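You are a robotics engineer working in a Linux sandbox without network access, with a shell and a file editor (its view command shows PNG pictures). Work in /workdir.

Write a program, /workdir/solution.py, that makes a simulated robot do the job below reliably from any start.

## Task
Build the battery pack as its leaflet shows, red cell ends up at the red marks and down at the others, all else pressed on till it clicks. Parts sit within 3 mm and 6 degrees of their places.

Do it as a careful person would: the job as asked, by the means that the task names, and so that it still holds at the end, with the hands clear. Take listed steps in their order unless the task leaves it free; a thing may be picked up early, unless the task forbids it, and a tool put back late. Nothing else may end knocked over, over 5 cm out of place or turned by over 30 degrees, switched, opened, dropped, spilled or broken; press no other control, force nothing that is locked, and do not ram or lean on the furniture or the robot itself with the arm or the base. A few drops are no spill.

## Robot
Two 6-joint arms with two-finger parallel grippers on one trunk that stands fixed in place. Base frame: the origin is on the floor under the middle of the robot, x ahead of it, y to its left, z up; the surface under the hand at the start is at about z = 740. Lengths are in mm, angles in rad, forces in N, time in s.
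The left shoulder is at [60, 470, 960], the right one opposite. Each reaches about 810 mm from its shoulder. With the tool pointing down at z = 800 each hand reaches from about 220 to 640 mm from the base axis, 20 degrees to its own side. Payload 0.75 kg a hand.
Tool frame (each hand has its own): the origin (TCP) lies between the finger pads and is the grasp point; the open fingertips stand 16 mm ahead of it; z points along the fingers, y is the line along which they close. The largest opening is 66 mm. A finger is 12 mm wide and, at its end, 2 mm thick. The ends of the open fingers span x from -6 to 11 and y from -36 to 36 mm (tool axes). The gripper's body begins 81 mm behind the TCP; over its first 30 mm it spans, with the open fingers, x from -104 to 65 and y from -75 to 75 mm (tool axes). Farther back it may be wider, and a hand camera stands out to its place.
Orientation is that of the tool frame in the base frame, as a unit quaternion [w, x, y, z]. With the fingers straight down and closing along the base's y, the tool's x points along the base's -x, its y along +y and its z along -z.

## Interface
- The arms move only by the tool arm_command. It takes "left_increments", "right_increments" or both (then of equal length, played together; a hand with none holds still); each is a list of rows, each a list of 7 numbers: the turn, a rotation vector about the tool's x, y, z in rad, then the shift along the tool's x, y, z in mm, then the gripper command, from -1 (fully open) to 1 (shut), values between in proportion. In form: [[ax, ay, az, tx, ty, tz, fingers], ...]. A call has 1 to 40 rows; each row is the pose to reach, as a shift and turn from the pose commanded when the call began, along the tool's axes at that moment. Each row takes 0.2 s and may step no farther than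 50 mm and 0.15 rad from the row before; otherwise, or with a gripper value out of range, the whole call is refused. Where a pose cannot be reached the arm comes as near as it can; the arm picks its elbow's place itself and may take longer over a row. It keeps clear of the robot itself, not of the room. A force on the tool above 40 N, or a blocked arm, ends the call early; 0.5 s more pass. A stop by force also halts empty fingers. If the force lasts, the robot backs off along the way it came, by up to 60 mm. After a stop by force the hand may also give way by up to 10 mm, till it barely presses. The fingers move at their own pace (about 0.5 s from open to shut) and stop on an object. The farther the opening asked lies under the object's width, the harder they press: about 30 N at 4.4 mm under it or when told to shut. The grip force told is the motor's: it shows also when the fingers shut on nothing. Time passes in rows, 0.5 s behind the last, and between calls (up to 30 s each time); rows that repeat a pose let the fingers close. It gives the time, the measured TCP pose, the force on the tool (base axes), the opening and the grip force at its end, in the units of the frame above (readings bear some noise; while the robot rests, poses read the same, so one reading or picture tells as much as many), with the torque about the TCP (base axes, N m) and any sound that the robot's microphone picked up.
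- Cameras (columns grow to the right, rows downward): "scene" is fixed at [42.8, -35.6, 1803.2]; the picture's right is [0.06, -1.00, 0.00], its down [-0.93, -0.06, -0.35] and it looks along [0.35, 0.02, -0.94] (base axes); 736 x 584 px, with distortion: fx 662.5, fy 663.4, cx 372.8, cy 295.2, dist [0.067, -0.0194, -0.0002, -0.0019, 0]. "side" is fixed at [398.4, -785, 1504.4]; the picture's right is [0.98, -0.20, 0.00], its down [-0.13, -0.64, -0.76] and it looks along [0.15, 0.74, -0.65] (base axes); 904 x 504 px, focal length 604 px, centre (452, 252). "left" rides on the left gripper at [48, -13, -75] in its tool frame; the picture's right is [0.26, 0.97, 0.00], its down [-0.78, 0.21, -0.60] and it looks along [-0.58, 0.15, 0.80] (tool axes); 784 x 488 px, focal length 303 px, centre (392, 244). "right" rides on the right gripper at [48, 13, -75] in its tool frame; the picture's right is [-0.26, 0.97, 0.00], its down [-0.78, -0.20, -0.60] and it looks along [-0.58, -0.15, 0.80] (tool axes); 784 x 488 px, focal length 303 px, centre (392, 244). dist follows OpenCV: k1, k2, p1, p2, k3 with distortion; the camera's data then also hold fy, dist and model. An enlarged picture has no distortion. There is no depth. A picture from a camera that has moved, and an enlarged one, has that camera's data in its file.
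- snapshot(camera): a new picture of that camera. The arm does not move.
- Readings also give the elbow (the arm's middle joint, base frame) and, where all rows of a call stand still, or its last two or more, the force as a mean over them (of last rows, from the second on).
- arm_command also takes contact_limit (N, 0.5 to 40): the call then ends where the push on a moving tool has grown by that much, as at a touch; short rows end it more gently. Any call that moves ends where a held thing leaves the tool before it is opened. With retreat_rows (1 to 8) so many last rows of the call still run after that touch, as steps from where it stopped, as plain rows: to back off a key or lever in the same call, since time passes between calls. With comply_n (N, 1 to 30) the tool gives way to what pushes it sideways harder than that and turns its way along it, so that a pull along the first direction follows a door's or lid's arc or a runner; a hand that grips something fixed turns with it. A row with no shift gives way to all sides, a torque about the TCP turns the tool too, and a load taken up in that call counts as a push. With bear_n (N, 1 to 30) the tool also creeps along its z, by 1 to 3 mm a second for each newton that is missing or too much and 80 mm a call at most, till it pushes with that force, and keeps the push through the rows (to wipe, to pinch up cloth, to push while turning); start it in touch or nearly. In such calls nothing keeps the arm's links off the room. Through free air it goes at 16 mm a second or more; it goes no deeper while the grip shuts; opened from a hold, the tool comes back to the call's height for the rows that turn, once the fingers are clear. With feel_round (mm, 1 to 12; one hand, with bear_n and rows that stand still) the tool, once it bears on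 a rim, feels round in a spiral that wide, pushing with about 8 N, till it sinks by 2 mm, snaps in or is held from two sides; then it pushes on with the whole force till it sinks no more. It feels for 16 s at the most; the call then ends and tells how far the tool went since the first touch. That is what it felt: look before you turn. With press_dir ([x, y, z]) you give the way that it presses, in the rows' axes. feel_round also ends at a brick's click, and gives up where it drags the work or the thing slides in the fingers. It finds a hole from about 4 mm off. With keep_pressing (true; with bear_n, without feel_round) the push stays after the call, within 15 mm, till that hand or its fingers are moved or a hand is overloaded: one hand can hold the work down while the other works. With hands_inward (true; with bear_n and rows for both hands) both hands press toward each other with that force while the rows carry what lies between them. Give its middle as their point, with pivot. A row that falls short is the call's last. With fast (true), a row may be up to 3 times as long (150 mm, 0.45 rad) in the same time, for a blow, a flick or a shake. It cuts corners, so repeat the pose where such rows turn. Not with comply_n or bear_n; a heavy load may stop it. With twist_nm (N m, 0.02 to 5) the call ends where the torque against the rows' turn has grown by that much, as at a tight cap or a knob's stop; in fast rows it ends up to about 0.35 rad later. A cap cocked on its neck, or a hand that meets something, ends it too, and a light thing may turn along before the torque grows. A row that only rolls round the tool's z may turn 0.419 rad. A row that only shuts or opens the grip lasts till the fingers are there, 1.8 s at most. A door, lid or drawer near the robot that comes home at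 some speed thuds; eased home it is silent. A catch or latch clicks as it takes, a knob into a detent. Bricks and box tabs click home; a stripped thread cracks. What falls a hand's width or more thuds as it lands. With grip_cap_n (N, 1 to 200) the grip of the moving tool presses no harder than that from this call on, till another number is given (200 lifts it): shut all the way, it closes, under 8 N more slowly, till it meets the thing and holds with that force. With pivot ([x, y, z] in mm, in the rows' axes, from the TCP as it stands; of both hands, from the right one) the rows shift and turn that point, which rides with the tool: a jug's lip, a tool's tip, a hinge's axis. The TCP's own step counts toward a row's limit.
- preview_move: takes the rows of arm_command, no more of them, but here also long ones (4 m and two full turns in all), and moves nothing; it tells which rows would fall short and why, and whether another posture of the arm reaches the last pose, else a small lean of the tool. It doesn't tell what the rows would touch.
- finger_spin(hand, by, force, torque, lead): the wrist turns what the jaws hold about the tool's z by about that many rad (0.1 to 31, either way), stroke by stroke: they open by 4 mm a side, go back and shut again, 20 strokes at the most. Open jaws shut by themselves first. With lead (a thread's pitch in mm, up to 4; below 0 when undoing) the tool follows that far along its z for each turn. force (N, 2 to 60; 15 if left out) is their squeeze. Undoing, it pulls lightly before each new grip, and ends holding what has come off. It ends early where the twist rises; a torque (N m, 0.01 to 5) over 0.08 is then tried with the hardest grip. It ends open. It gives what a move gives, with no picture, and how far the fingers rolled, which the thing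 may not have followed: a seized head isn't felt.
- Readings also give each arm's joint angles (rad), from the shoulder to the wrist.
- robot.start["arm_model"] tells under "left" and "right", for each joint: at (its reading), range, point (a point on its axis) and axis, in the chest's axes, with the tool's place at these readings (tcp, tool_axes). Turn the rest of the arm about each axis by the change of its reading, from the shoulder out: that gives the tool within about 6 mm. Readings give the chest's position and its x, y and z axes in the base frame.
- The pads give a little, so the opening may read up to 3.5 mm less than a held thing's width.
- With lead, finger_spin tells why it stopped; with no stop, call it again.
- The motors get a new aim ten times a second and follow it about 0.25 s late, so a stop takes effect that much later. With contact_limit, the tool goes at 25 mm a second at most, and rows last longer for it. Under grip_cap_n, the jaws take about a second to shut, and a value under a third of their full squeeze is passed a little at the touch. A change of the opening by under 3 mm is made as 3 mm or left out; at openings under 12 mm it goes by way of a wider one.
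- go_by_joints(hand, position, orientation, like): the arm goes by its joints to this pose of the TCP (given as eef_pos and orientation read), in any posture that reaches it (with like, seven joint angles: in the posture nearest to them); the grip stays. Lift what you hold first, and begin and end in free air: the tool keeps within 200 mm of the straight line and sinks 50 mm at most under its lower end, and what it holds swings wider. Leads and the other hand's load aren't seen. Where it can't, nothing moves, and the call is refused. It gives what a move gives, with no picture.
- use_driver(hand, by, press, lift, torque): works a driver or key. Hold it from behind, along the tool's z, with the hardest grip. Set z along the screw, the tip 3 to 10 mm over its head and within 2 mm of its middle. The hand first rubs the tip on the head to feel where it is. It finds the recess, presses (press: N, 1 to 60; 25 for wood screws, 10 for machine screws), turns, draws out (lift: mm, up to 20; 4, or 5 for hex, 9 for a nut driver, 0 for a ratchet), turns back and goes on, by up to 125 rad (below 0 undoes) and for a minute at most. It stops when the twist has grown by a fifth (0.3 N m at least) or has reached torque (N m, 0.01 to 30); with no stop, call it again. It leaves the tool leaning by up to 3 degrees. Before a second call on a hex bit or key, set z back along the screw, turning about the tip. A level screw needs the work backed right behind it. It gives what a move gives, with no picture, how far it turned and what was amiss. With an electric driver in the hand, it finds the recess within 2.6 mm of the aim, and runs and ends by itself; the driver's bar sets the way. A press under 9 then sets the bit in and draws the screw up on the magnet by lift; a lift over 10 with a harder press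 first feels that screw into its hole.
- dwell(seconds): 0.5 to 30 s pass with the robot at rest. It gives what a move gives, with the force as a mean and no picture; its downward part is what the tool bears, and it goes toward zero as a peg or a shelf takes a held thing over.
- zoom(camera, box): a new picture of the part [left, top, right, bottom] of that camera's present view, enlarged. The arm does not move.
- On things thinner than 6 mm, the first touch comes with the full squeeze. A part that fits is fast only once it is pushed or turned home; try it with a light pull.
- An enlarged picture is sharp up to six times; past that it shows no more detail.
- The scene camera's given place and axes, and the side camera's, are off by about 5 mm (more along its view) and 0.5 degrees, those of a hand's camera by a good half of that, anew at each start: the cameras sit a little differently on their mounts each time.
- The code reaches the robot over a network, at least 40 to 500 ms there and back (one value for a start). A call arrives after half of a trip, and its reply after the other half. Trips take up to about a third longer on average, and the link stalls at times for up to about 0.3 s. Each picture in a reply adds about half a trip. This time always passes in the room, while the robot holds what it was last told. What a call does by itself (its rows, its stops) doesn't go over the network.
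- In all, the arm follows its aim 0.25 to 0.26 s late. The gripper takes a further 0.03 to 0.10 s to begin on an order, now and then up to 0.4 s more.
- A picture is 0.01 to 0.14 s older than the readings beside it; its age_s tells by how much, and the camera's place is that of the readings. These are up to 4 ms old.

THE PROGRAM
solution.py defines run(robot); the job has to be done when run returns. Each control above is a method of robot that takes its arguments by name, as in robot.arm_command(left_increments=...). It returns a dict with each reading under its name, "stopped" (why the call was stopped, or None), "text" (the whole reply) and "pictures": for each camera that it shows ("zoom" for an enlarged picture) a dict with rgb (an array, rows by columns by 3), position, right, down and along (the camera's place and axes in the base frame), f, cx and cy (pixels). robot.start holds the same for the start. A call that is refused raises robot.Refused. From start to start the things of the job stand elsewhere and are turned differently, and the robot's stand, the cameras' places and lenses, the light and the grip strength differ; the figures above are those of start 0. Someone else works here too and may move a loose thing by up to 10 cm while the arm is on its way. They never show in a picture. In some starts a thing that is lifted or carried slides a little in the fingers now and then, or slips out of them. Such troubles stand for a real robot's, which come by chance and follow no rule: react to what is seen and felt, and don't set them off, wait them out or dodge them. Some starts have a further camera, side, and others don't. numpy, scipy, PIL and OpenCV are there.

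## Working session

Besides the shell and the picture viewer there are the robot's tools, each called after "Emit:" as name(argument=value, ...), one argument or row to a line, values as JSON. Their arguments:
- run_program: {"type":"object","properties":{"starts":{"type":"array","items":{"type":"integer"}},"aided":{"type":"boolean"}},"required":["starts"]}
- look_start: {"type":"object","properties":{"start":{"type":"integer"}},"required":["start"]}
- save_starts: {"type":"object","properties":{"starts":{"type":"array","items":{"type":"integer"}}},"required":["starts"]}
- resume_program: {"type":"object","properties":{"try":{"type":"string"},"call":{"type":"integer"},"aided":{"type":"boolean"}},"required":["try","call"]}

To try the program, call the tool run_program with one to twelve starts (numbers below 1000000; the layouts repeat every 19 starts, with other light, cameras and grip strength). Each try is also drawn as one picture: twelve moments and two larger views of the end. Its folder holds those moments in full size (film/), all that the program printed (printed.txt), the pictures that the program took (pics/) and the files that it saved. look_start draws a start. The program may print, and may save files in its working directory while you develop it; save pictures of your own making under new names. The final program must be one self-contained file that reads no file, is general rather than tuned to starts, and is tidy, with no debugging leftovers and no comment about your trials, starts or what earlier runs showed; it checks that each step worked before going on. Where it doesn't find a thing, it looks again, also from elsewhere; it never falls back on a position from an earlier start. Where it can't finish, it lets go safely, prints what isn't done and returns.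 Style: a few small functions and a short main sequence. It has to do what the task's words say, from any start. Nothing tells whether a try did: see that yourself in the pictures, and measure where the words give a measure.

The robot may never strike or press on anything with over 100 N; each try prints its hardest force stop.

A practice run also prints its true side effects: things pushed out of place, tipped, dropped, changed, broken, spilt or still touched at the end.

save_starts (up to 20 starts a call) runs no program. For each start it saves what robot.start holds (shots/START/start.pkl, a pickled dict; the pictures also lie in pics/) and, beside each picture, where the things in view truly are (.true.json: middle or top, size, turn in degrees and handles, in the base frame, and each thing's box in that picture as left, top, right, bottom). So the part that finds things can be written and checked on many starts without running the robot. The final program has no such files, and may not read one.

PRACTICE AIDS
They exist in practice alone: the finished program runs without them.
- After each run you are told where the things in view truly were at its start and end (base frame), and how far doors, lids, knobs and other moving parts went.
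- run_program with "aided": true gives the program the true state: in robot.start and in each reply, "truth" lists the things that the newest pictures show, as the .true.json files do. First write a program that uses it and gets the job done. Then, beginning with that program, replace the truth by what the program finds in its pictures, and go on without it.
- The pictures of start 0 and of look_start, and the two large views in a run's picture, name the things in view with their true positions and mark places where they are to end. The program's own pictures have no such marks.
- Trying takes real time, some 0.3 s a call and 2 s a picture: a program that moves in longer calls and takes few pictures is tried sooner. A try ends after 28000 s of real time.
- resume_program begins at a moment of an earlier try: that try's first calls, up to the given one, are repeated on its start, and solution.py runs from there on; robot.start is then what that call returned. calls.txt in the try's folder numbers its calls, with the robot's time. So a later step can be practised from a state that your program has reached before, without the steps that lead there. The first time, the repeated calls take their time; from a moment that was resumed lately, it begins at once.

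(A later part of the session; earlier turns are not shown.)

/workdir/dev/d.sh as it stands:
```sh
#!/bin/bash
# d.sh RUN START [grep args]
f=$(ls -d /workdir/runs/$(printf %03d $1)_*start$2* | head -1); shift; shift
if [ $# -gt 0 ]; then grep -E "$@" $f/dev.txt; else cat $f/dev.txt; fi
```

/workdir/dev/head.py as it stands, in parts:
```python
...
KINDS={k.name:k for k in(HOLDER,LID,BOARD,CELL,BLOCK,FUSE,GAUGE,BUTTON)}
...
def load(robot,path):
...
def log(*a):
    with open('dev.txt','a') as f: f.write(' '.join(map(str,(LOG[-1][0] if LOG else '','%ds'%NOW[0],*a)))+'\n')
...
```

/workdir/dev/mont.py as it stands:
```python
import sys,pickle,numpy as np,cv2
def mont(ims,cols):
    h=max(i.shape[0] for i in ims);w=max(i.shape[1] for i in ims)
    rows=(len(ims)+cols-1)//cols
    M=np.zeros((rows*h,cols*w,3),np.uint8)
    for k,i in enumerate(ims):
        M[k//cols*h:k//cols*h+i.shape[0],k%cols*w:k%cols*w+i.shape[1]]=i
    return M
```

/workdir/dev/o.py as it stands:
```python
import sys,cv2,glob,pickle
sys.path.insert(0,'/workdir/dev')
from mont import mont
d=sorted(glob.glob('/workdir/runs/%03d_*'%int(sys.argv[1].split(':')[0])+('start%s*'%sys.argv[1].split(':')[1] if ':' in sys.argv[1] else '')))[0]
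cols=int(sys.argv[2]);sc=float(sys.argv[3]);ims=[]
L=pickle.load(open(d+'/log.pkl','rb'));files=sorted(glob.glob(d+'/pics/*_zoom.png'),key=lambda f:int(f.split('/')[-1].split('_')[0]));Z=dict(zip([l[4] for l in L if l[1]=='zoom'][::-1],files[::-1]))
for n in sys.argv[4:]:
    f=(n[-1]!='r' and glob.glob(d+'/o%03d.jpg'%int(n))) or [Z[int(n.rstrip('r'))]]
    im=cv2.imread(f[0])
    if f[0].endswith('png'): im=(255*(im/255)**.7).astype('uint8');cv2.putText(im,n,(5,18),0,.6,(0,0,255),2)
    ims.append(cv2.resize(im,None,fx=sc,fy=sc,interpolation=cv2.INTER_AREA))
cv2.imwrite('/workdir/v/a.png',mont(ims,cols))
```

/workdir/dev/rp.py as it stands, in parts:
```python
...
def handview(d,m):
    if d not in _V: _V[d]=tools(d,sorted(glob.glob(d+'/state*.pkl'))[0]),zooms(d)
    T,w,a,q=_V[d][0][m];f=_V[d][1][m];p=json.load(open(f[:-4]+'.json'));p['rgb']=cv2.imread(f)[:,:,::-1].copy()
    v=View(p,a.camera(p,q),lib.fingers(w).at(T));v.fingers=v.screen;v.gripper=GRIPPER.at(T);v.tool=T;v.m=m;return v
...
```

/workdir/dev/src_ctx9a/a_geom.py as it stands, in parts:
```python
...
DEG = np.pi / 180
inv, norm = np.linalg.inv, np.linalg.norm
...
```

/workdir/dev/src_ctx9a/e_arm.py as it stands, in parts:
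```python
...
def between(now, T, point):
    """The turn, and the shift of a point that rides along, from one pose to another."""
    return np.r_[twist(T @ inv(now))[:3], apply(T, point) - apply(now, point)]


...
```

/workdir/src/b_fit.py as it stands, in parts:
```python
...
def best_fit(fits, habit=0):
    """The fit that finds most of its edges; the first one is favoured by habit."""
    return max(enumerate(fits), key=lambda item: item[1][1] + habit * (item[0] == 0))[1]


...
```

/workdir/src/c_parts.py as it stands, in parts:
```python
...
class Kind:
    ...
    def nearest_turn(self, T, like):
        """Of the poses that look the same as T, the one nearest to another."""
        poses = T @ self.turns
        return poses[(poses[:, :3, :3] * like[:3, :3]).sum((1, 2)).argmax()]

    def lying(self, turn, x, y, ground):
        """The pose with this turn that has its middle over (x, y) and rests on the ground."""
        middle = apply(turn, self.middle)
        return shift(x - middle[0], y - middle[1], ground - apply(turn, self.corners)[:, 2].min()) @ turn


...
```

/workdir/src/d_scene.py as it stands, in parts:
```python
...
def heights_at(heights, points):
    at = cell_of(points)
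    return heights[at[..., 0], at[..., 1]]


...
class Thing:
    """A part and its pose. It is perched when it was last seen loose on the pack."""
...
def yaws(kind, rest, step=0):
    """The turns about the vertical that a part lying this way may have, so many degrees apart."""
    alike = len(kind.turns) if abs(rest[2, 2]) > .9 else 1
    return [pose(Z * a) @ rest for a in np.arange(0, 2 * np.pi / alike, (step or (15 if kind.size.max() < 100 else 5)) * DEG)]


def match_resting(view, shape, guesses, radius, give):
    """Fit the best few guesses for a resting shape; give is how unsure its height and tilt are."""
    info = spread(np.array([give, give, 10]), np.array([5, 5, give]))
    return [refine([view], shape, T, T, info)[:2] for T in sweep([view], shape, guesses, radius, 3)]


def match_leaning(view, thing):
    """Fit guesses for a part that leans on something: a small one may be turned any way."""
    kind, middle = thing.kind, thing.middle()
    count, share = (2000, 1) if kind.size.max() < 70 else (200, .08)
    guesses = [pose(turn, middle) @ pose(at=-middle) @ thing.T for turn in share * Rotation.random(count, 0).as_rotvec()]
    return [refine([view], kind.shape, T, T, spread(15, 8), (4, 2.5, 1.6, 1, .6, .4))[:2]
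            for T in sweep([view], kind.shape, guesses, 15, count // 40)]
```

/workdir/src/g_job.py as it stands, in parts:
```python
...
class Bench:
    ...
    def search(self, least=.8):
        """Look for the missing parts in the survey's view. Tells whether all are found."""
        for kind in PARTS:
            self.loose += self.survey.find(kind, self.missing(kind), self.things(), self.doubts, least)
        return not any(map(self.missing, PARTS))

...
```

View /workdir/v/a.png

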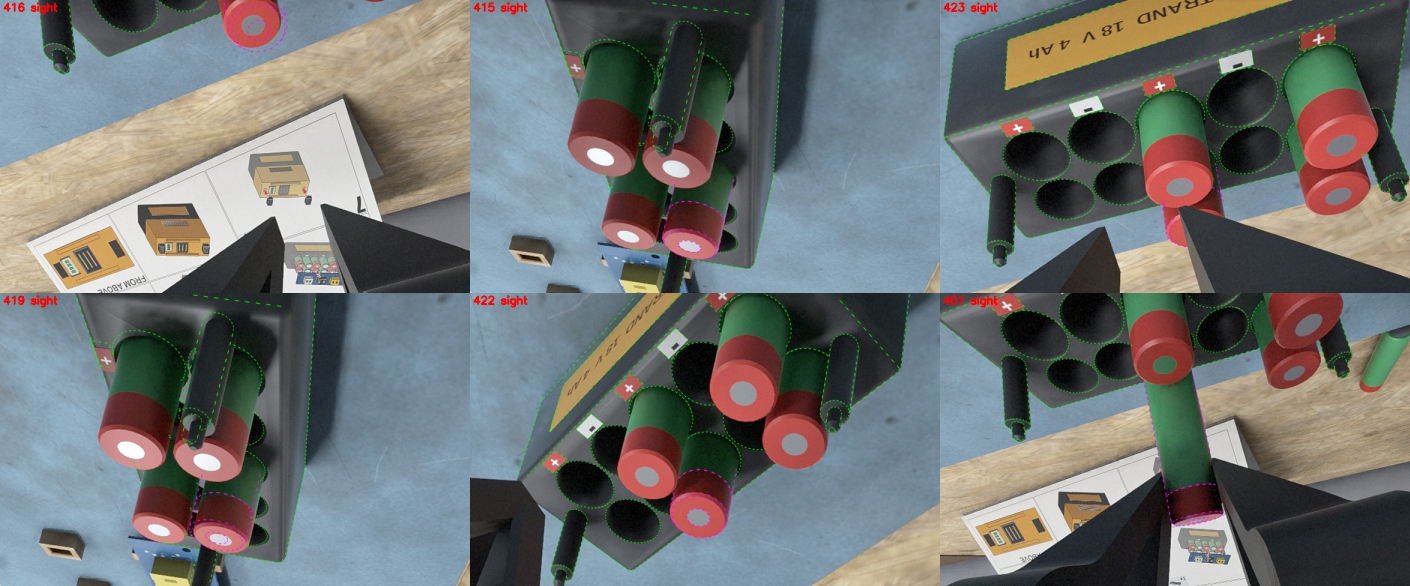

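```bash
cd /workdir && bash d.sh 31 51 | awk '$1>=760 && $1<=925' | cut -c1-230 | tail -42; ls runs/031_start51/ | grep -E '^o(89|90|91)'
```

```text
760 1042s BUILT 13 terminal block
765 1052s   locate gauge q0.89 [347.9 -61.2 757.9] moved [ 0.7  1.   0.2 -0.4  0.5 -0.9] [772]
770 1060s    lower 4 [ 0.1  0.1 -0. ] [  0.2   0.9 -29.6] [1.5, 1.7, 3.3]
777 1066s    lower 6 [ 0.4 -0.2  0.3] [ 0.5  0.8 -0.5] [0.2, -0.5, 3.5]
780 1072s TAKEN gauge right final 6.4 w 24.0 22.9 lean16 head-90 camup tiltY0 [348. -68. 759.] -> lean75 head87 camdn tiltY0 [501. -58. 833.] tip [-4.7  0.   8.3]
786 1081s   sight q0.69 part [-1.8  0.4 -1.5 -0.7  1.4 -0.1] pack [-0.   0.2  0.1 -1.3 -0.4  0.4] [793, 792]
790 1088s    lower 4 [-0.3  0.4  1.4] [  0.4   0.7 -18.9] [-6.5, -4.1, 3.4]
792 1088s   sight q0.69 part [-0.5 -0.1  1.3  0.7  2.1 -0.1] pack [-0.3  0.1  0.3  1.   1.5 -0.6] [799, 798]
801 1100s    lower 9 [-0.   0.   1.1] [-0.9 -0.7 -7.4] [-8.8, -5.4, 9.4]
803 1100s   sight q0.71 part [-2.3  0.3 -0.1 -0.  -0.8 -1.2] pack [ 0.  -0.3 -0.2  1.4 -0.5  0.6] [810, 809]
807 1107s    heard  snap
808 1108s    press 5 F 18.4 miss [ 2.7 -0.3  0.9] [-0.9 -1.   0. ]
814 1114s   sight q0.76 part [-2.4  0.1 -0.8  0.1 -1.  -0.7] pack [ 0.2 -0.   0.1 -0.4 -1.1 -0.3] [821, 820]
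814 1114s   inspect [-0.  -2.6 -0.9] [ 0.   0.5 -0.2]
814 1114s BUILT 14 gauge
819 1126s   locate lid q0.66 [ 576.  -183.8  779. ] moved [-0.6  2.2  0.3 -0.6 -0.4  0.6] [826]
824 1134s    lower 4 [ 0.1 -0.2  0.4] [  0.7   2.3 -28.9] [2.0, 0.5, 3.5]
832 1142s    lower 7 [-0.2  0.  -0. ] [-0.4 -0.1  0.3] [-1.9, -0.8, 2.2]
835 1148s TAKEN lid right final 7.0 w 54 53.3 lean30 head73 camup tiltY0 [ 577. -183.  748.] -> lean30 head87 camup tiltY-0 [504. -24. 795.] tip [-1.7  0.  39.7]
846 1161s   sight q0.60 part [ 2.2 -0.1 -0.  -0.8  0.6 -2. ] pack [-0.1 -0.8 -0.1 -0.8 -0.6 -1.4] [853, 849, 852]
850 1172s    lower 4 [ 0.2  0.3 -0.1] [  0.1   0.5 -39.9] [2.9, 1.9, 3.3]
855 1177s   sight q0.55 part [ 0.1 -0.3  0.   0.5  0.1 -0.6] pack [-0.2 -0.2 -0.1  0.9  0.2  1.5] [862, 858, 861]
859 1187s    lower 4 [ 0.2  0.4 -0.2] [  0.1   0.3 -29.3] [-7.7, -6.3, 0.2]
862 1190s    lower 3 [-0.   0.3  0.2] [ -0.1  -0.7 -13.5] [2.7, 1.3, 3.3]
867 1195s   plugs [ 2.  -0.2] lid [-0.9 -0.4 -0.4] [ 0.1 -1.8 13.3]
867 1195s   sight q0.63 part [-0.1  0.7  0.  -0.6 -0.4  0.2] pack [ 0.1 -0.3  0.2  0.9 -0.3 -1.1] [874, 870, 873]
873 1208s    lower 6 [ 0.8 -0.9  0.3] [ 2.3  0.9 -3.8] [-11.7, -8.2, -0.5]
879 1215s    lower 6 [ 0.2 -0.7  1. ] [-0.8 -1.2 -1.3] [-1.6, -1.6, 7.9]
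881 1215s   plugs [ 1.2 -0.3] lid [-0.8  0.  -0.7] [-0.8 -0.6  1.8]
881 1215s   sight q0.67 part [ 0.1  0.1 -0.1  0.4  0.3  0.1] pack [-0.2 -0.  -0.5  1.7  0.7 -0.3] [888, 887]
884 1223s    heard  snap
885 1224s    press 4 F 14.8 miss [-0.5 -1.1  1.2] [-0.6 -0.5 -0.2]
891 1230s   plugs [ 1.1 -0.4] lid [-1.9  0.6 -0.7] [-0.7 -1.6  0.6]
891 1230s   sight q0.61 part [ 0.7  2.2 -1.   0.5  0.8  1.2] pack [-0.1  0.3 -0.3  0.8  0.3  0.7] [898, 897]
891 1230s   inspect [-1.9  0.6 -0.7] [-0.7 -1.6  0.6]
891 1230s BUILT 15 lid
896 1243s   locate button q0.62 [273.6  18.  748.2] moved [ 1.  -0.1  3.7 -0.5  0.8 -0.3] [903]
902 1252s    lower 5 [0.4 0.2 0.2] [ -0.1   0.5 -28.2] [-0.5, 0.8, 3.4]
909 1259s    lower 6 [ 1.8  1.4 -1.3] [ 1.5 -0.6 -0.5] [-4.8, 6.5, 3.7]
910 1261s    heard  thud
910 1261s take SETBACK the button is not in the fingers
910 1261s fit SETBACK the button is not in the fingers
o897.jpg
o898.jpg
o903.jpg
```

```bash
cd /workdir && python dev/o.py 31:51 2 0.8 903 903r 910r; python - <<'E'
import pickle,numpy as np
L=pickle.load(open('/workdir/runs/031_start51/log.pkl','rb'))
for l in L:
    if 902<=l[0]<=910:
        r=l[3]
        h='left' if 'left_increments' in l[2] or l[2].get('hand')=='left' else 'right'
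        print(l[0],l[4],l[1],h,r.get(h+'_eef_pos'),r.get(h+'_orientation'),r.get(h+'_width'),r.get(h+'_ft_force'),r.get('heard'))
E
grep -i button runs/031_start51/*.txt | grep -v dev.txt | head; cat dev/tr.py; python -c "
import json;d=json.load(open('/workdir/shots/32/pics/000_scene.true.json'));print([t for t in (d if isinstance(d,list) else d['things']) if 'utton' in str(t)])"
```

```text
902 909 arm_command left [292.1, 12.6, 798.6] [-0.251, -0.29, 0.919, -0.093] 30.0 [-0.5, 0.8, 3.4] None
903 910 zoom right None None None None None
904 911 arm_command left [291.0, 14.1, 788.3] [-0.251, -0.278, 0.923, -0.091] 30.0 [-2.0, 2.4, 3.1] None
905 912 arm_command left [291.8, 13.6, 780.9] [-0.247, -0.274, 0.925, -0.093] 30.0 [-2.0, 3.7, 3.5] None
906 913 arm_command left [291.9, 13.9, 776.5] [-0.246, -0.273, 0.925, -0.093] 30.0 [-2.4, 5.2, 3.7] None
907 914 arm_command left [292.0, 12.8, 774.1] [-0.247, -0.272, 0.925, -0.097] 30.0 [-2.0, 3.0, 3.8] None
908 915 arm_command left [291.0, 13.6, 770.9] [-0.247, -0.272, 0.925, -0.094] 30.0 [-5.4, 5.1, 3.1] None
909 916 arm_command left [290.9, 13.9, 768.8] [-0.248, -0.273, 0.925, -0.093] 30.0 [-4.8, 6.5, 3.7] None
910 917 arm_command left [291.6, 13.8, 768.9] [-0.247, -0.272, 0.925, -0.093] 0.0 [-5.7, 6.8, 3.3] thud
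runs/031_start51/printed.txt:setback: the button is not in the fingers
runs/031_start51/printed.txt:setback: the button is not where it was
runs/031_start51/printed.txt:setback: the button is not where it was
runs/031_start51/printed.txt:setback: the button is out of reach
runs/031_start51/printed.txt:setback: the button is out of reach
runs/031_start51/printed.txt:setback: the button is out of reach
runs/031_start51/printed.txt:setback: the button is not seen clearly
runs/031_start51/printed.txt:setback: the button is out of reach
runs/031_start51/printed.txt:setback: the button is out of reach
runs/031_start51/printed.txt:not done: button
import json,glob
def truth(i):
    out={}
    for f in glob.glob(f'/workdir/shots/{i}/pics/*.true.json'):
        for t in json.load(open(f))['things']:
            out[(t['name'],tuple(t['centre']))]=t
    return sorted(out.values(),key=lambda t:(t['name'],t['centre']))
if __name__=='__main__':
  for i in range(19):
    T=truth(i)
    print('==',i)
    print(' cells',' '.join('(%d,%d,t%d%s)'%(t['centre'][0],t['centre'][1],t['tilt'],(' yaw%d'%t['yaw'] if t['tilt']==90 else '')) for t in T if 'cell' in t['name']))
    print(' ',' | '.join('%s %s y%d t%d'%(t['name'].split()[-1],[int(c) for c in t['centre']],t['yaw'],t['tilt']) for t in T if 'battery cell' != t['name']))Traceback (most recent call last):
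  File "<string>", line 2, in <module>
    import json;d=json.load(open('/workdir/shots/32/pics/000_scene.true.json'));print([t for t in (d if isinstance(d,list) else d['things']) if 'utton' in str(t)])
                            ~~~~^^^^^^^^^^^^^^^^^^^^^^^^^^^^^^^^^^^^^^^^^^^^^^
FileNotFoundError: [Errno 2] No such file or directory: '/workdir/shots/32/pics/000_scene.true.json'
```

View /workdir/v/a.png

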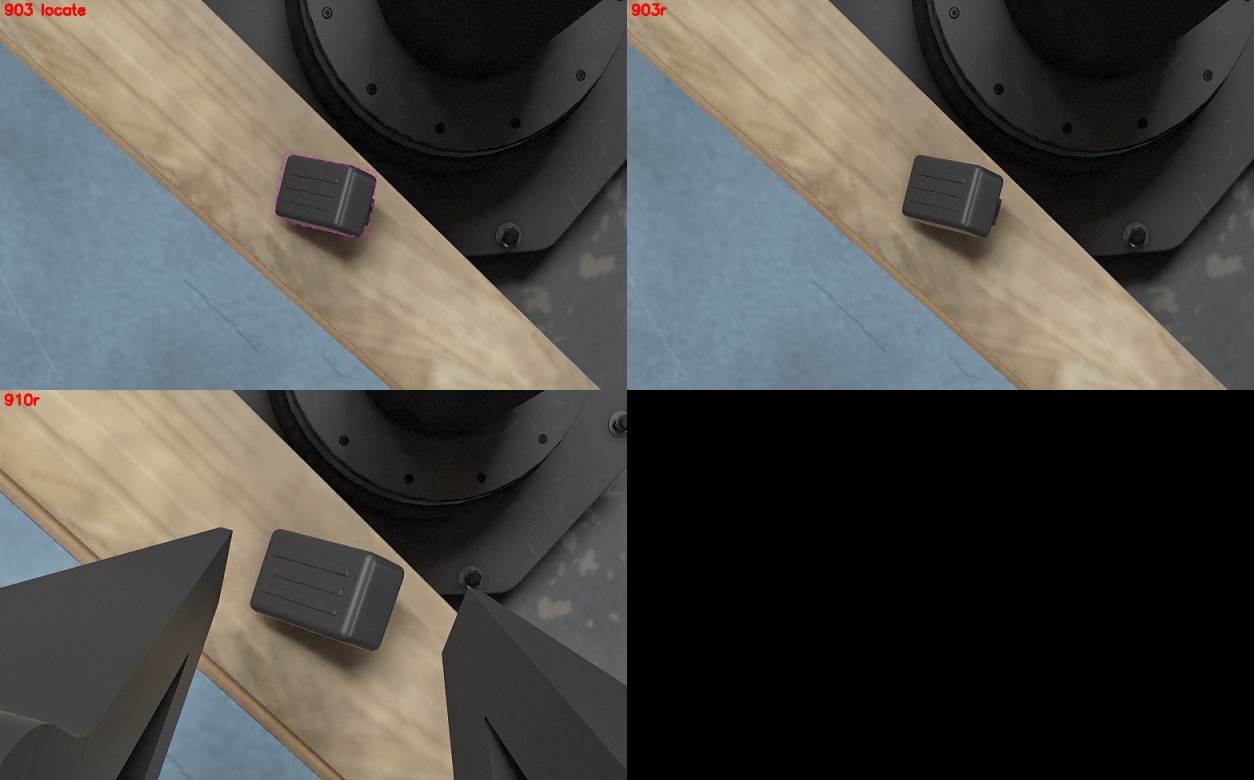

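```bash
cd /workdir && cat dev/rp.py dev/lib.py | cut -c1-220; ls dev; python dev/tr.py | grep -v cells | grep -oE '(==.*|(button|gauge|fuse|block) \[[^]]*\] y-?[0-9]+ t[0-9]+)' | paste -sd' ' | sed 's/==/\n==/g' | cut -c1-200
```

```text
from sg import *
import lib
_V={}
def tools(d,state):
    L=pickle.load(open(d+'/log.pkl','rb'));S=pickle.load(open(state,'rb'));st=pickle.load(open('/workdir/shots/0/start.pkl','rb'));arms={};out={}
    link=Link(types.SimpleNamespace(start=st))
    for h,a in zip(('left','right'),S['arms']):
        arm=Arm(link,h);arm.__dict__.update(a);arms[h]=arm
    for n,name,k,r,m in L:
        if 'left_width' in r: link.reply=r
        if name=='zoom' and k['camera'] in arms: a=arms[k['camera']];out[m]=(a.tool(),a.width(),a,a.joints())
    return out
def handview(d,m):
    if d not in _V: _V[d]=tools(d,sorted(glob.glob(d+'/state*.pkl'))[0]),zooms(d)
    T,w,a,q=_V[d][0][m];f=_V[d][1][m];p=json.load(open(f[:-4]+'.json'));p['rgb']=cv2.imread(f)[:,:,::-1].copy()
    v=View(p,a.camera(p,q),lib.fingers(w).at(T));v.fingers=v.screen;v.gripper=GRIPPER.at(T);v.tool=T;v.m=m;return v
def setup(S,steps=None):
    vs=[handview(S['d'],m) for m,_ in S['views']]
    for v,b in zip(vs,S.get('back',[np.eye(4)]*3)): v.back=b
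    job=Job.__new__(Job);job.holder=Thing(HOLDER,S['holder']);job.built=[Thing(k,S['holder']@seat) for k,seat in (steps or STEPS)[:S['n']]]
    th=Thing(KINDS[S['kind']],S['T']);job.loose=[th];return job,vs,th
def pics(job,vs,th,sc=.6):
    base=job.base(th.kind);out=[]
    for v in vs:
        v.screen=v.screen+th.shape();a=draw(v,[(base.kind.shape,base.T)][:1],sc=1,gamma=.7);v.screen=v.fingers;keep=v.rgb;v.rgb=a[:,:,::-1]
        out.append(draw(v,[(NOTHING+th.kind.shape,v.back@th.T)]*2,gamma=1,sc=sc,text=str(v.m)));v.rgb=keep
    return out
import sys,glob,json,pickle,time
sys.path.insert(0,'/workdir/dev')
from mont import mont
for _f in sorted(glob.glob('/workdir/src/*.py')): exec(compile(open(_f).read(),_f,'exec'))
np.set_printoptions(suppress=True,linewidth=200,precision=2)
def rundir(n): return sorted(glob.glob('/workdir/runs/%03d_*'%n))[0]
def pic(run,n):
    f=glob.glob(rundir(run)+'/pics/%03d_*.png'%n)[0];p=json.load(open(f[:-4]+'.json'));p['rgb']=cv2.imread(f)[:,:,::-1].copy();return p
def draw(view,items,gamma=.7,text='',sc=1,crop=None):
    im=(255*(view.rgb[:,:,::-1]/255)**gamma).astype(np.uint8).copy()
    if sc!=1: im=cv2.resize(im,None,fx=sc,fy=sc,interpolation=cv2.INTER_CUBIC if sc>1 else cv2.INTER_AREA)
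    for k,(shape,T) in enumerate(items):
        _,uv,n,l=view.edges(shape,T);t=n@[[0,-1],[1,0]]*l[:,None]*.25
        for a,b in zip(uv-t,uv+t): cv2.line(im,tuple((((a+.5)*sc-.5)*16).astype(int)),tuple((((b+.5)*sc-.5)*16).astype(int)),[(255,0,255),(0,255,0),(255,255,0),(0,0,255)][k%4],1,cv2.LINE_AA,4)
    if crop is not None:
        u,v=(view.project(crop[0])*sc).astype(int);r=crop[1];im=np.pad(im,((r,r),(r,r),(0,0)));u=np.clip(u,0,im.shape[1]-2*r);v=np.clip(v,0,im.shape[0]-2*r);im=im[v:v+2*r,u:u+2*r].copy()
    cv2.putText(im,text,(5,18),0,.55,(0,0,255),2)
    return im
def show(ims,cols,name='a'): cv2.imwrite('/workdir/v/%s.png'%name,mont(ims,cols))
def fmt(T): v=twist(T);return '%s %s'%((v[:3]/DEG).round(1),v[3:].round(1))
def rdir(n,s=None): return sorted(glob.glob('/workdir/runs/%03d_*%s'%(n,'' if s is None else 'start%d*'%s)))[0]
def rpic(d,n):
    f=glob.glob(d+'/pics/%03d_*.png'%n)[0];p=json.load(open(f[:-4]+'.json'));p['rgb']=cv2.imread(f)[:,:,::-1].copy();return p
KINDS={k.name:k for k in(HOLDER,LID,BOARD,CELL,BLOCK,FUSE,GAUGE,BUTTON)}
import types
def runviews(d,state):
    """calibrated hand views of a run: {picture number: View}"""
    L=pickle.load(open(d+'/log.pkl','rb'));S=pickle.load(open(state,'rb'));st=pickle.load(open('/workdir/shots/0/start.pkl','rb'));arms={}
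    link=Link(types.SimpleNamespace(start=st))
    for h,a in zip(('left','right'),S['arms']):
        arm=Arm(link,h);arm.__dict__.update(a);arms[h]=arm
    out={};files=sorted(glob.glob(d+'/pics/*_zoom.png'),key=lambda f:int(f.split('/')[-1].split('_')[0]))[-sum(l[1]=='zoom' for l in L):];files=dict(zip([l[4] for l in L if l[1]=='zoom'],files))
    for n,name,k,r,m in L:
        if 'left_width' in r: link.reply=r
        if name=='zoom' and k['camera'] in arms:
            a=arms[k['camera']];p=rpic(d,int(files[m].split('/')[-1].split('_')[0]));v=View(p,a.camera(p,a.joints()),fingers(a.width()).at(a.tool()));v.fingers=v.screen;v.gripper=GRIPPER.at(a.tool());v.tool=v.T@inv(a.mou
    return out
def zooms(d):
    L=pickle.load(open(d+'/log.pkl','rb'));files=sorted(glob.glob(d+'/pics/*_zoom.png'),key=lambda f:int(f.split('/')[-1].split('_')[0]));ms=[l[4] for l in L if l[1]=='zoom'];return dict(zip(ms[::-1],files[::-1]))
an6.pkl
an6.py
an6.txt
an6b.py
an6c.py
b1.py
b2.py
c1.py
c2.py
c3.py
c4.py
c5.py
c6.py
c7.py
c8.py
c9.py
d.sh
e1.py
e2.py
e3.py
e4.py
e5.py
e6.py
e7.py
ed.py
g.py
g2.py
head.py
k1.py
k2.py
kin.py
lib.py
m.py
mont.py
o.py
o1
o2
opt.py
opt2.py
opt3.py
p1.py
p2.py
p3.py
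p4.py
p5.py
p6.py
p7.py
p8.py
par.py
pl.py
q1.py
q2.py
q3.py
q4.py
q5.py
q6.py
qs.py
r1.py
r2.py
r3.py
r4.py
r5.py
r6.py
r7.py
r8.py
r9.py
rp.py
s1.py
s2.py
s3.py
s4.py
s5.py
s6.py
s7.py
s8.py
sg.py
sh56.pkl
src_ctx5a
src_ctx9a
st.pkl
st1.py
sv.py
t1.py
t2.py
t3.py
t3.sh
t4.py
t5.py
things19.pkl
things20.pkl
things21.pkl
things22.pkl
things23.pkl
things24.pkl
things25.pkl
things26.pkl
things27.pkl
things28.pkl
things29.pkl
things30.pkl
things31.pkl
things32.pkl
things33.pkl
things34.pkl
things35.pkl
things36.pkl
things37.pkl
tr.py
u1.py
u2.py
u3.py
u4.py
u5.py
u5A.pkl
u5B.pkl
u5C.pkl
u5D.pkl
u6.py
u7.py
u8.py
x0.py
x1.py
x10.py
x11.py
x12.py
x13.py
x14.py
x15.py
x16.py
x17.py
x18.py
x19.py
x2.py
x3.py
x4.py
x5.py
x6.py
x7.py
x8.py
x9.py

== 0 fuse [605, -8, 756] y27 t90 gauge [618, 199, 759] y-11 t90 button [327, 94, 758] y-164 t90 block [313, 50, 765] y7 t0 
== 1 fuse [280, 21, 745] y42 t90 gauge [391, -2, 759] y105 t90 button [572, 31, 758] y132 t90 block [381, -144, 765] y108 t0 
== 2 fuse [590, 248, 756] y-81 t90 gauge [350, 251, 759] y-79 t90 button [586, -17, 758] y-122 t90 block [353, 50, 765] y-133 t0 
== 3 fuse [455, 72, 756] y89 t90 gauge [627, 146, 756] y0 t110 button [419, 44, 758] y126 t90 block [436, -32, 765] y139 t0 
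== 4 fuse [614, 24, 756] y88 t90 gauge [429, 19, 759] y40 t90 button [338, -310, 758] y-121 t90 block [433, -55, 765] y-140 t0 
== 5 fuse [394, 3, 756] y-45 t90 gauge [634, 227, 752] y-84 t36 button [403, -76, 758] y-45 t90 block [322, -103, 765] y-143 t0 
== 6 fuse [614, 39, 756] y-99 t90 gauge [413, -3, 759] y-62 t90 button [354, -241, 758] y-12 t90 block [320, 191, 765] y117 t0 
== 7 fuse [599, 230, 756] y52 t90 gauge [454, 104, 759] y-72 t90 button [367, -83, 758] y-138 t90 block [398, -35, 765] y-94 t0 
== 8 fuse [293, -103, 750] y-5 t90 gauge [372, 356, 759] y88 t90 button [443, -10, 758] y134 t90 block [355, 244, 765] y42 t0 
== 9 fuse [273, -211, 745] y1 t90 gauge [578, 51, 759] y-134 t90 button [277, -101, 747] y148 t90 block [435, 301, 765] y-67 t0 
== 10 fuse [412, 359, 745] y-6 t90 gauge [580, -28, 759] y-118 t90 button [611, -91, 758] y-81 t90 block [329, 58, 765] y-1 t0 
== 11 fuse [572, -20, 756] y-136 t90 gauge [609, -12, 759] y-34 t90 button [351, -264, 758] y173 t90 block [357, 278, 765] y-103 t0 
== 12 fuse [322, -62, 756] y-90 t90 gauge [616, 286, 759] y18 t90 button [444, -59, 758] y-160 t90 block [313, 26, 765] y151 t0 
== 13 fuse [311, -29, 756] y163 t90 gauge [354, -64, 759] y-60 t90 button [279, 18, 749] y-156 t48 block [599, 45, 765] y-71 t0 
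== 14 fuse [610, 18, 756] y59 t90 gauge [464, 280, 759] y22 t90 button [399, -156, 758] y-17 t90 block [597, 263, 765] y-9 t0 
== 15 fuse [413, -234, 756] y-30 t90 gauge [592, 87, 759] y16 t90 button [311, -202, 758] y-164 t90 block [438, 309, 765] y-12 t0 
== 16 fuse [404, -103, 756] y28 t90 gauge [317, 43, 759] y83 t90 button [303, 120, 758] y164 t90 block [450, -98, 765] y89 t0 
== 17 fuse [368, 183, 756] y23 t90 gauge [574, 30, 759] y122 t90 button [422, -220, 758] y11 t90 block [451, 88, 765] y129 t0 
== 18 fuse [366, -136, 756] y-6 t90 gauge [603, 170, 759] y-87 t90 button [328, -146, 758] y-108 t90 block [329, 130, 765] y59 t0
```

```bash
cd /workdir/dev && cat > v1.py <<'E'
from rp import *
import re
def locs(run):
    for d in sorted(glob.glob('/workdir/runs/%03d_*'%run)):
        for l in open(d+'/dev.txt'):
            m=re.search(r'locate (\w+( block)?) q([\d.]+) \[([^\]]*)\].*\[(\d+)\]',l)
            if m: yield d,m[1],float(m[3]),np.array(m[4].split(),float),int(m[5])
if __name__=='__main__':
  ims=[]
  for run in map(int,sys.argv[1:]):
    for d,name,q,mid,m in locs(run):
        kind=KINDS[name]
        if len(kind.turns)!=2: continue
        S=pickle.load(open(sorted(f for f in glob.glob(d+'/state*.pkl') if 'survey' in pickle.load(open(f,'rb')))[0],'rb'))
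        v=handview(d,m);ground=heights_at(S['survey']['ground'],mid);t=time.time()
        fits=[]
        for rest in kind.rests: fits+=match_resting(v,kind.shape,[kind.lying(turn,*mid[:2],ground) for turn in yaws(kind,rest)],15,3)
        T,q1=best_fit(fits);t1=time.time()
        T2,q2=best_fit(match_leaning(v,Thing(kind,T)))
        off=between(T,kind.nearest_turn(T2,T),kind.middle)
        print(d[-11:],m,name,'run %.2f rest %.2f lean %.2f'%(q,q1,q2),'off %.0f deg %.0f mm'%(norm(off[:3])/DEG,norm(off[3:])),'tilt %.0f'%np.degrees(np.arccos(T2[2,2])),'%.1f %.1fs'%(t1-t,time.time()-t1),flush=True)
E
OMP_NUM_THREADS=1 timeout 550 python v1.py 31
```

```text
031_start43 650 fuse run 0.93 rest 0.93 lean 0.93 off 2 deg 0 mm tilt 90 0.2 2.2s
031_start43 808 terminal block run 0.89 rest 0.89 lean 0.89 off 1 deg 0 mm tilt 1 0.2 3.0s
031_start43 866 gauge run 0.57 rest 0.42 lean 0.66 off 55 deg 3 mm tilt 36 0.2 2.4s
031_start43 869 gauge run 0.63 rest 0.42 lean 0.71 off 38 deg 3 mm tilt 37 0.2 2.4s
031_start43 910 gauge run 0.87 rest 0.87 lean 0.87 off 0 deg 0 mm tilt 89 0.2 2.4s
031_start43 915 gauge run 0.91 rest 0.92 lean 0.92 off 0 deg 0 mm tilt 91 0.2 2.6s
031_start43 955 gauge run 0.90 rest 0.90 lean 0.90 off 1 deg 0 mm tilt 91 0.2 2.4s
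031_start43 1097 button run 0.83 rest 0.83 lean 0.83 off 0 deg 0 mm tilt 91 0.1 1.8s
031_start43 1149 button run 0.78 rest 0.78 lean 0.79 off 1 deg 0 mm tilt 89 0.2 1.8s
031_start43 1191 button run 0.89 rest 0.89 lean 0.89 off 0 deg 0 mm tilt 91 0.2 1.8s
031_start51 652 fuse run 0.89 rest 0.89 lean 0.91 off 2 deg 1 mm tilt 90 0.1 2.0s
031_start51 655 fuse run 0.88 rest 0.88 lean 0.88 off 1 deg 0 mm tilt 87 0.2 1.9s
031_start51 720 terminal block run 0.93 rest 0.93 lean 0.93 off 1 deg 0 mm tilt 1 0.2 3.0s
031_start51 772 gauge run 0.89 rest 0.89 lean 0.89 off 0 deg 0 mm tilt 90 0.2 2.5s
031_start51 903 button run 0.62 rest 0.62 lean 0.92 off 48 deg 3 mm tilt 48 0.2 1.9s
031_start51 938 button run 0.83 rest 0.83 lean 0.84 off 1 deg 1 mm tilt 90 0.1 1.8s
031_start51 1029 button run 0.44 rest 0.32 lean 0.52 off 105 deg 17 mm tilt 96 0.1 1.8s
031_start51 1074 button run 0.43 rest 0.35 lean 0.46 off 95 deg 8 mm tilt 95 0.1 1.7s
031_start51 1116 button run 0.72 rest 0.44 lean 0.56 off 91 deg 5 mm tilt 18 0.1 1.7s
031_start51 1119 button run 0.64 rest 0.54 lean 0.65 off 85 deg 12 mm tilt 78 0.1 1.7s
031_start51 1122 button run 0.72 rest 0.50 lean 0.68 off 75 deg 11 mm tilt 77 0.1 1.7s
031_start51 1125 button run 0.78 rest 0.54 lean 0.69 off 15 deg 1 mm tilt 13 0.1 1.7s
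031_start51 1143 button run 0.79 rest 0.52 lean 0.67 off 76 deg 13 mm tilt 78 0.1 1.7s
031_start51 1161 button run 0.80 rest 0.54 lean 0.69 off 15 deg 1 mm tilt 14 0.1 1.7s
031_start51 1179 button run 0.79 rest 0.53 lean 0.66 off 77 deg 13 mm tilt 78 0.1 1.8s
031_start51 1182 button run 0.79 rest 0.54 lean 0.69 off 74 deg 11 mm tilt 76 0.1 1.8s
031_start51 1185 button run 0.80 rest 0.54 lean 0.66 off 81 deg 13 mm tilt 76 0.1 1.8s
031_start51 1188 button run 0.80 rest 0.50 lean 0.67 off 77 deg 14 mm tilt 78 0.1 1.8s
031_start51 1206 button run 0.77 rest 0.41 lean 0.68 off 84 deg 19 mm tilt 14 0.1 1.8s
031_start51 1225 button run 0.78 rest 0.42 lean 0.68 off 83 deg 19 mm tilt 15 0.1 1.8s
031_start57 128 fuse run 0.75 rest 0.75 lean 0.76 off 1 deg 2 mm tilt 92 0.2 2.0s
031_start65 766 fuse run 0.64 rest 0.64 lean 0.90 off 35 deg 4 mm tilt 90 0.2 2.0s
031_start65 806 fuse run 0.92 rest 0.92 lean 0.93 off 2 deg 0 mm tilt 90 0.1 2.1s
031_start65 869 terminal block run 0.88 rest 0.88 lean 0.88 off 0 deg 0 mm tilt 0 0.2 3.0s
031_start65 872 terminal block run 0.88 rest 0.88 lean 0.88 off 0 deg 0 mm tilt 0 0.2 3.0s
031_start65 928 gauge run 0.84 rest 0.84 lean 0.86 off 8 deg 2 mm tilt 88 0.2 2.6s
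031_start65 931 gauge run 0.87 rest 0.87 lean 0.84 off 12 deg 1 mm tilt 90 0.2 2.6s
031_start65 973 gauge run 0.81 rest 0.81 lean 0.86 off 8 deg 4 mm tilt 90 0.2 2.6s
031_start65 1122 button run 0.79 rest 0.75 lean 0.78 off 4 deg 5 mm tilt 99 0.1 1.7s
031_start65 1164 button run 0.84 rest 0.84 lean 0.85 off 0 deg 0 mm tilt 92 0.1 1.7s
031_start65 1260 button run 0.71 rest 0.71 lean 0.71 off 1 deg 0 mm tilt 93 0.1 1.7s
031_start65 1302 button run 0.86 rest 0.86 lean 0.86 off 0 deg 0 mm tilt 91 0.1 1.7s
```

```bash
cd /workdir && bash d.sh 31 65 'SETBACK|locate|TAKEN|LAID|STOCK|SEARCH|PUSHED|stopped' | cut -c1-200 | head -64
```

```text
96 114s STOCK holder [ -0.   -0.  -90.8] [511.9  17.9 751. ] li[337   3 783] bo[ 463 -174  770] ce[454 138 784] ce[478 235 784] ce[504 286 784] ce[608 288 784] ce[591 192 784] ce[522 205 784] ce[506 3
101 146s   locate cell q0.71 [518.3 202.3 784.3] moved [ 0.1 -0.   1.2 -3.3 -2.3  0.6] [101]
116 165s TAKEN cell left final 7.1 w 18.4 16.8 lean23 head-3 camdn tiltY0 [522. 205. 784.] -> lean23 head-1 camdn tiltY-0 [502.  60. 788.] tip [ 0.  -2.2 17.2]
150 210s   locate cell q0.75 [602.5 285.2 782.4] moved [ 0.3  0.3  5.8 -5.3 -3.  -1.3] [150]
153 213s   locate cell q0.73 [602.4 284.8 782.3] moved [-0.1  0.  -6.9 -0.1 -0.4 -0.1] [153]
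156 217s   locate cell q0.74 [602.4 284.7 782.6] moved [ 0.1 -0.1  7.2 -0.  -0.1  0.3] [156]
159 220s   locate cell q0.73 [602.7 284.4 782. ] moved [-0.   0.  -6.7  0.3 -0.3 -0.6] [159]
159 220s take SETBACK the cell is not seen clearly
159 220s fit SETBACK the cell is not seen clearly
178 224s STOCK holder [  0.    0.  -90.5] [510.7  17.2 751. ] li[337   3 783] bo[ 463 -174  770] ce[454 138 784] ce[478 235 784] ce[504 286 784] ce[608 288 784] ce[591 192 784] ce[506 336 784] ce[567 
181 248s   locate cell q0.75 [602.6 285.  782.5] moved [ 0.3  0.2 -6.8 -5.1 -3.2 -1.1] [181]
184 252s   locate cell q0.74 [601.9 285.1 783.2] moved [-0.1 -0.2  0.4 -0.6  0.   0.7] [184]
200 272s TAKEN cell left final 5.6 w 18.4 16.9 lean22 head-40 camdn tiltY0 [603. 285. 782.] -> lean23 head-75 camdn tiltY0 [522.  59. 788.] tip [ 0.   2.9 17.6]
232 314s   locate cell q0.75 [587.6 190.1 782.8] moved [ 0.2  0.1 -6.8 -3.5 -1.5 -0.8] [232]
235 318s   locate cell q0.73 [587.3 189.4 782.4] moved [-0.2  0.1 -1.9 -0.3 -0.7 -0.4] [235]
249 336s TAKEN cell left final 7.1 w 18.4 16.8 lean22 head-62 camdn tiltY-0 [588. 190. 783.] -> lean23 head-45 camdn tiltY-0 [501.  17. 788.] tip [ 0.   1.6 17.1]
287 387s   locate cell q0.75 [452.6 136.6 784. ] moved [ 0.4  0.9 -5.2 -1.2 -1.6  0.4] [287]
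302 406s TAKEN cell left final 5.7 w 18.4 16.8 lean53 head-3 camdn tiltY0 [454. 138. 784.] -> lean53 head-0 camdn tiltY-0 [522.  17. 788.] tip [-0.  -4.  17.8]
332 447s   locate cell q0.73 [500.3 282.3 783.5] moved [ 0.3  0.  -1.1 -3.4 -3.6 -0.2] [332]
348 467s TAKEN cell left final 6.9 w 18.4 16.8 lean30 head32 camdn tiltY0 [504. 286. 784.] -> lean30 head-60 camdn tiltY0 [500. -25. 788.] tip [ 0.  -2.7 16.6]
389 521s   locate cell q0.70 [474.5 231.2 784.7] moved [ 0.2  0.3 -5.5 -3.2 -3.4  1.1] [389]
404 540s TAKEN cell left final 4.8 w 18.4 16.8 lean53 head42 camup tiltY0 [478. 235. 784.] -> lean53 head-75 camup tiltY-0 [522. -26. 788.] tip [-0.  -2.4 20.5]
450 604s   locate cell q0.47 [559.9 328.1 780.6] moved [ 0.6  0.6 -5.7 -7.2 -7.3 -3. ] [451]
453 607s   locate cell q0.40 [559.9 328.1 780.6] moved [-0. -0. -0.  0.  0.  0.] [454]
453 607s take SETBACK the cell is not where it was
453 607s fit SETBACK the cell is not where it was
472 619s STOCK holder [  0.   -0.  -90.5] [511.1  16.3 751. ] li[337   3 783] bo[ 463 -174  770] ce[506 336 784] ce[565 237 784] ce[563 139 784] ce[567 335 784] te[360 248 766] fu[ 289 -103  745] ga[3
475 642s   locate cell q0.48 [500.5 329.7 782.5] moved [ 0.9  0.7  2.2 -5.3 -6.7 -1. ] [476]
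478 645s   locate cell q0.46 [500.  330.  782.2] moved [ 0.3  1.4 -3.2 -0.5  0.2 -0.3] [479]
492 663s TAKEN cell left final 5.8 w 18.4 16.8 lean19 head-100 camdn tiltY0 [501. 330. 783.] -> lean23 head-76 camdn tiltY0 [501.  37. 788.] tip [  0.    2.2 -17.6]
526 710s   locate cell q0.50 [561.5 328.6 791.3] moved [-3.   1.5  7.3 -5.7 -6.7  7.7] [527]
530 723s   locate cell q0.45 [558.9 233.2 783.5] moved [-1.4  0.9 -1.2 -5.9 -4.  -0.1] [531]
533 726s   locate cell q0.50 [559.8 232.8 786.3] moved [-1.3  0.4  0.1  0.9 -0.4  2.8] [534]
548 745s TAKEN cell left final 5.6 w 18.4 16.8 lean22 head-107 camup tiltY-0 [559. 233. 784.] -> lean22 head-61 camup tiltY-0 [522.  36. 788.] tip [ -0.    2.  -16.6]
582 793s   locate cell q0.45 [562.5 139.  783.6] moved [ 0.  0. -0.  0.  0.  0.] [583]
582 793s take SETBACK the cell is not where it was
582 793s fit SETBACK the cell is not where it was
601 807s STOCK holder [ -0.   -0.  -90.7] [511.1  16.4 751. ] li[337   3 783] bo[ 463 -174  770] ce[567 335 784] ce[563 139 784] te[360 248 766] fu[ 289 -103  745] ga[379 361 759] bu[444 -12 758] bu[ 
604 829s   locate cell q0.60 [560.9 137.9 782.8] moved [-0.4 -1.6 -1.7 -1.7 -1.1 -0.8] [605]
620 849s TAKEN cell left final 5.6 w 18.4 16.8 lean32 head2 camdn tiltY1 [563. 139. 784.] -> lean30 head-31 camdn tiltY-0 [500.  -5. 788.] tip [ -0.    2.8 -17.8]
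656 898s   locate cell q0.52 [559.8 328.7 783.3] moved [-2.1  1.6 -2.8 -7.4 -6.6 -0.3] [657]
659 901s   locate cell q0.54 [560.5 329.4 784.7] moved [-0.5  0.5  0.6  0.7  0.7  1.4] [660]
675 921s TAKEN cell left final 5.5 w 18.4 16.8 lean30 head-107 camup tiltY-0 [560. 329. 783.] -> lean30 head-61 camup tiltY0 [520.  -5. 788.] tip [  0.    2.7 -16.8]
710 969s   locate board q0.81 [ 464.9 -172.5  768.7] moved [ 0.4  0.6  0.5  2.2  1.9 -1.2] [711]
724 987s TAKEN board right final 6.5 w 21 20.5 lean45 head88 camdn tiltY-0 [ 463. -174.  764.] -> lean45 head89 camdn tiltY-0 [511.  17. 821.] tip [-3.4  0.   5.2]
765 1047s   locate fuse q0.64 [ 293.5 -103.1  747.1] moved [ 0.1 -1.6  0.1  4.4 -0.3  2. ] [766]
780 1067s TAKEN fuse right relay 2.5 w 21.0 20.0 lean15 head-6 camdn tiltY-0 [ 289. -100.  745.] -> lean15 head120 camdn tiltY0 [ 408. -281.  756.] tip [ 0.3 -3.7  2.5]
802 1099s LAID fuse [ 411.5 -280.5  756.1]
805 1102s   locate fuse q0.92 [ 411.4 -280.5  757.9] moved [-0.3 -0.5  1.3 -0.1  0.   1.8] [806]
820 1122s TAKEN fuse right final 4.5 w 19.0 17.8 lean30 head-150 camup tiltY-0 [ 409. -282.  756.] -> lean60 head-0 camdn tiltY-0 [510.  50. 833.] tip [-0.  -2.   5.1]
868 1182s   locate terminal block q0.88 [358.  242.8 766.4] moved [ 0.4  0.2  0.8 -1.9 -4.8  0.2] [869]
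871 1186s   locate terminal block q0.88 [358.1 243.  766.7] moved [ 0.  -0.1 -0.   0.1  0.2  0.2] [872]
886 1206s TAKEN terminal block left final 7.0 w 30.0 28.9 lean38 head-139 camdn tiltY0 [358. 243. 760.] -> lean38 head-91 camdn tiltY0 [510.  18. 833.] tip [3.6 0.  6.6]
927 1260s   locate gauge q0.84 [376.2 355.2 760.2] moved [ 1.2 -0.1  0.5 -3.1 -6.   1. ] [928]
930 1264s   locate gauge q0.87 [376.4 354.8 758.3] moved [-2.2  1.6  0.1  0.2 -0.5 -2. ] [931]
946 1285s TAKEN gauge left relay 4.0 w 24.0 22.9 lean17 head106 camup tiltY1 [374. 361. 760.] -> lean15 head-30 camup tiltY0 [415. -67. 759.] tip [-6.  -0.   7.9]
967 1314s LAID gauge [410.2 -64.6 759. ]
972 1322s   locate gauge q0.81 [410.2 -65.1 759.2] moved [ 0.4  0.  -1.  -0.  -0.5  0.2] [973]
989 1345s TAKEN gauge right final 6.4 w 24.0 22.8 lean16 head-30 camup tiltY0 [415. -68. 759.] -> lean74 head90 camdn tiltY-0 [511. -18. 833.] tip [ 5.6 -0.   8.2]
1031 1402s   locate lid q0.61 [339.1   2.8 781.7] moved [ 2.1 -0.3  0.4  1.8 -0.4 -1.2] [1032]
1047 1424s TAKEN lid left final 7.0 w 54 53.0 lean40 head-109 camup tiltY-0 [337.   2. 753.] -> lean38 head-90 camup tiltY0 [511.  17. 795.] tip [ 2.7 -0.  41.1]
1112 1529s   PUSHED left lean29 head-75 camdn tiltY-0
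1121 1545s   locate button q0.79 [ 373.8 -109.1  758.5] moved [-2.1  2.7 -0.   2.6  1.   0.4] [1122]
1137 1566s TAKEN button right relay 3.5 w 22.0 20.8 lean1 head46 camside tiltY-1 [ 370. -111.  758.] -> lean1 head150 camside tiltY-0 [399. -77. 758.] tip [ 5.6 -0.   6.3]
```

```bash
cd /workdir && python dev/o.py 31:65 3 0.6 451 476 527 531 583 153
```

```text
(no output)
```

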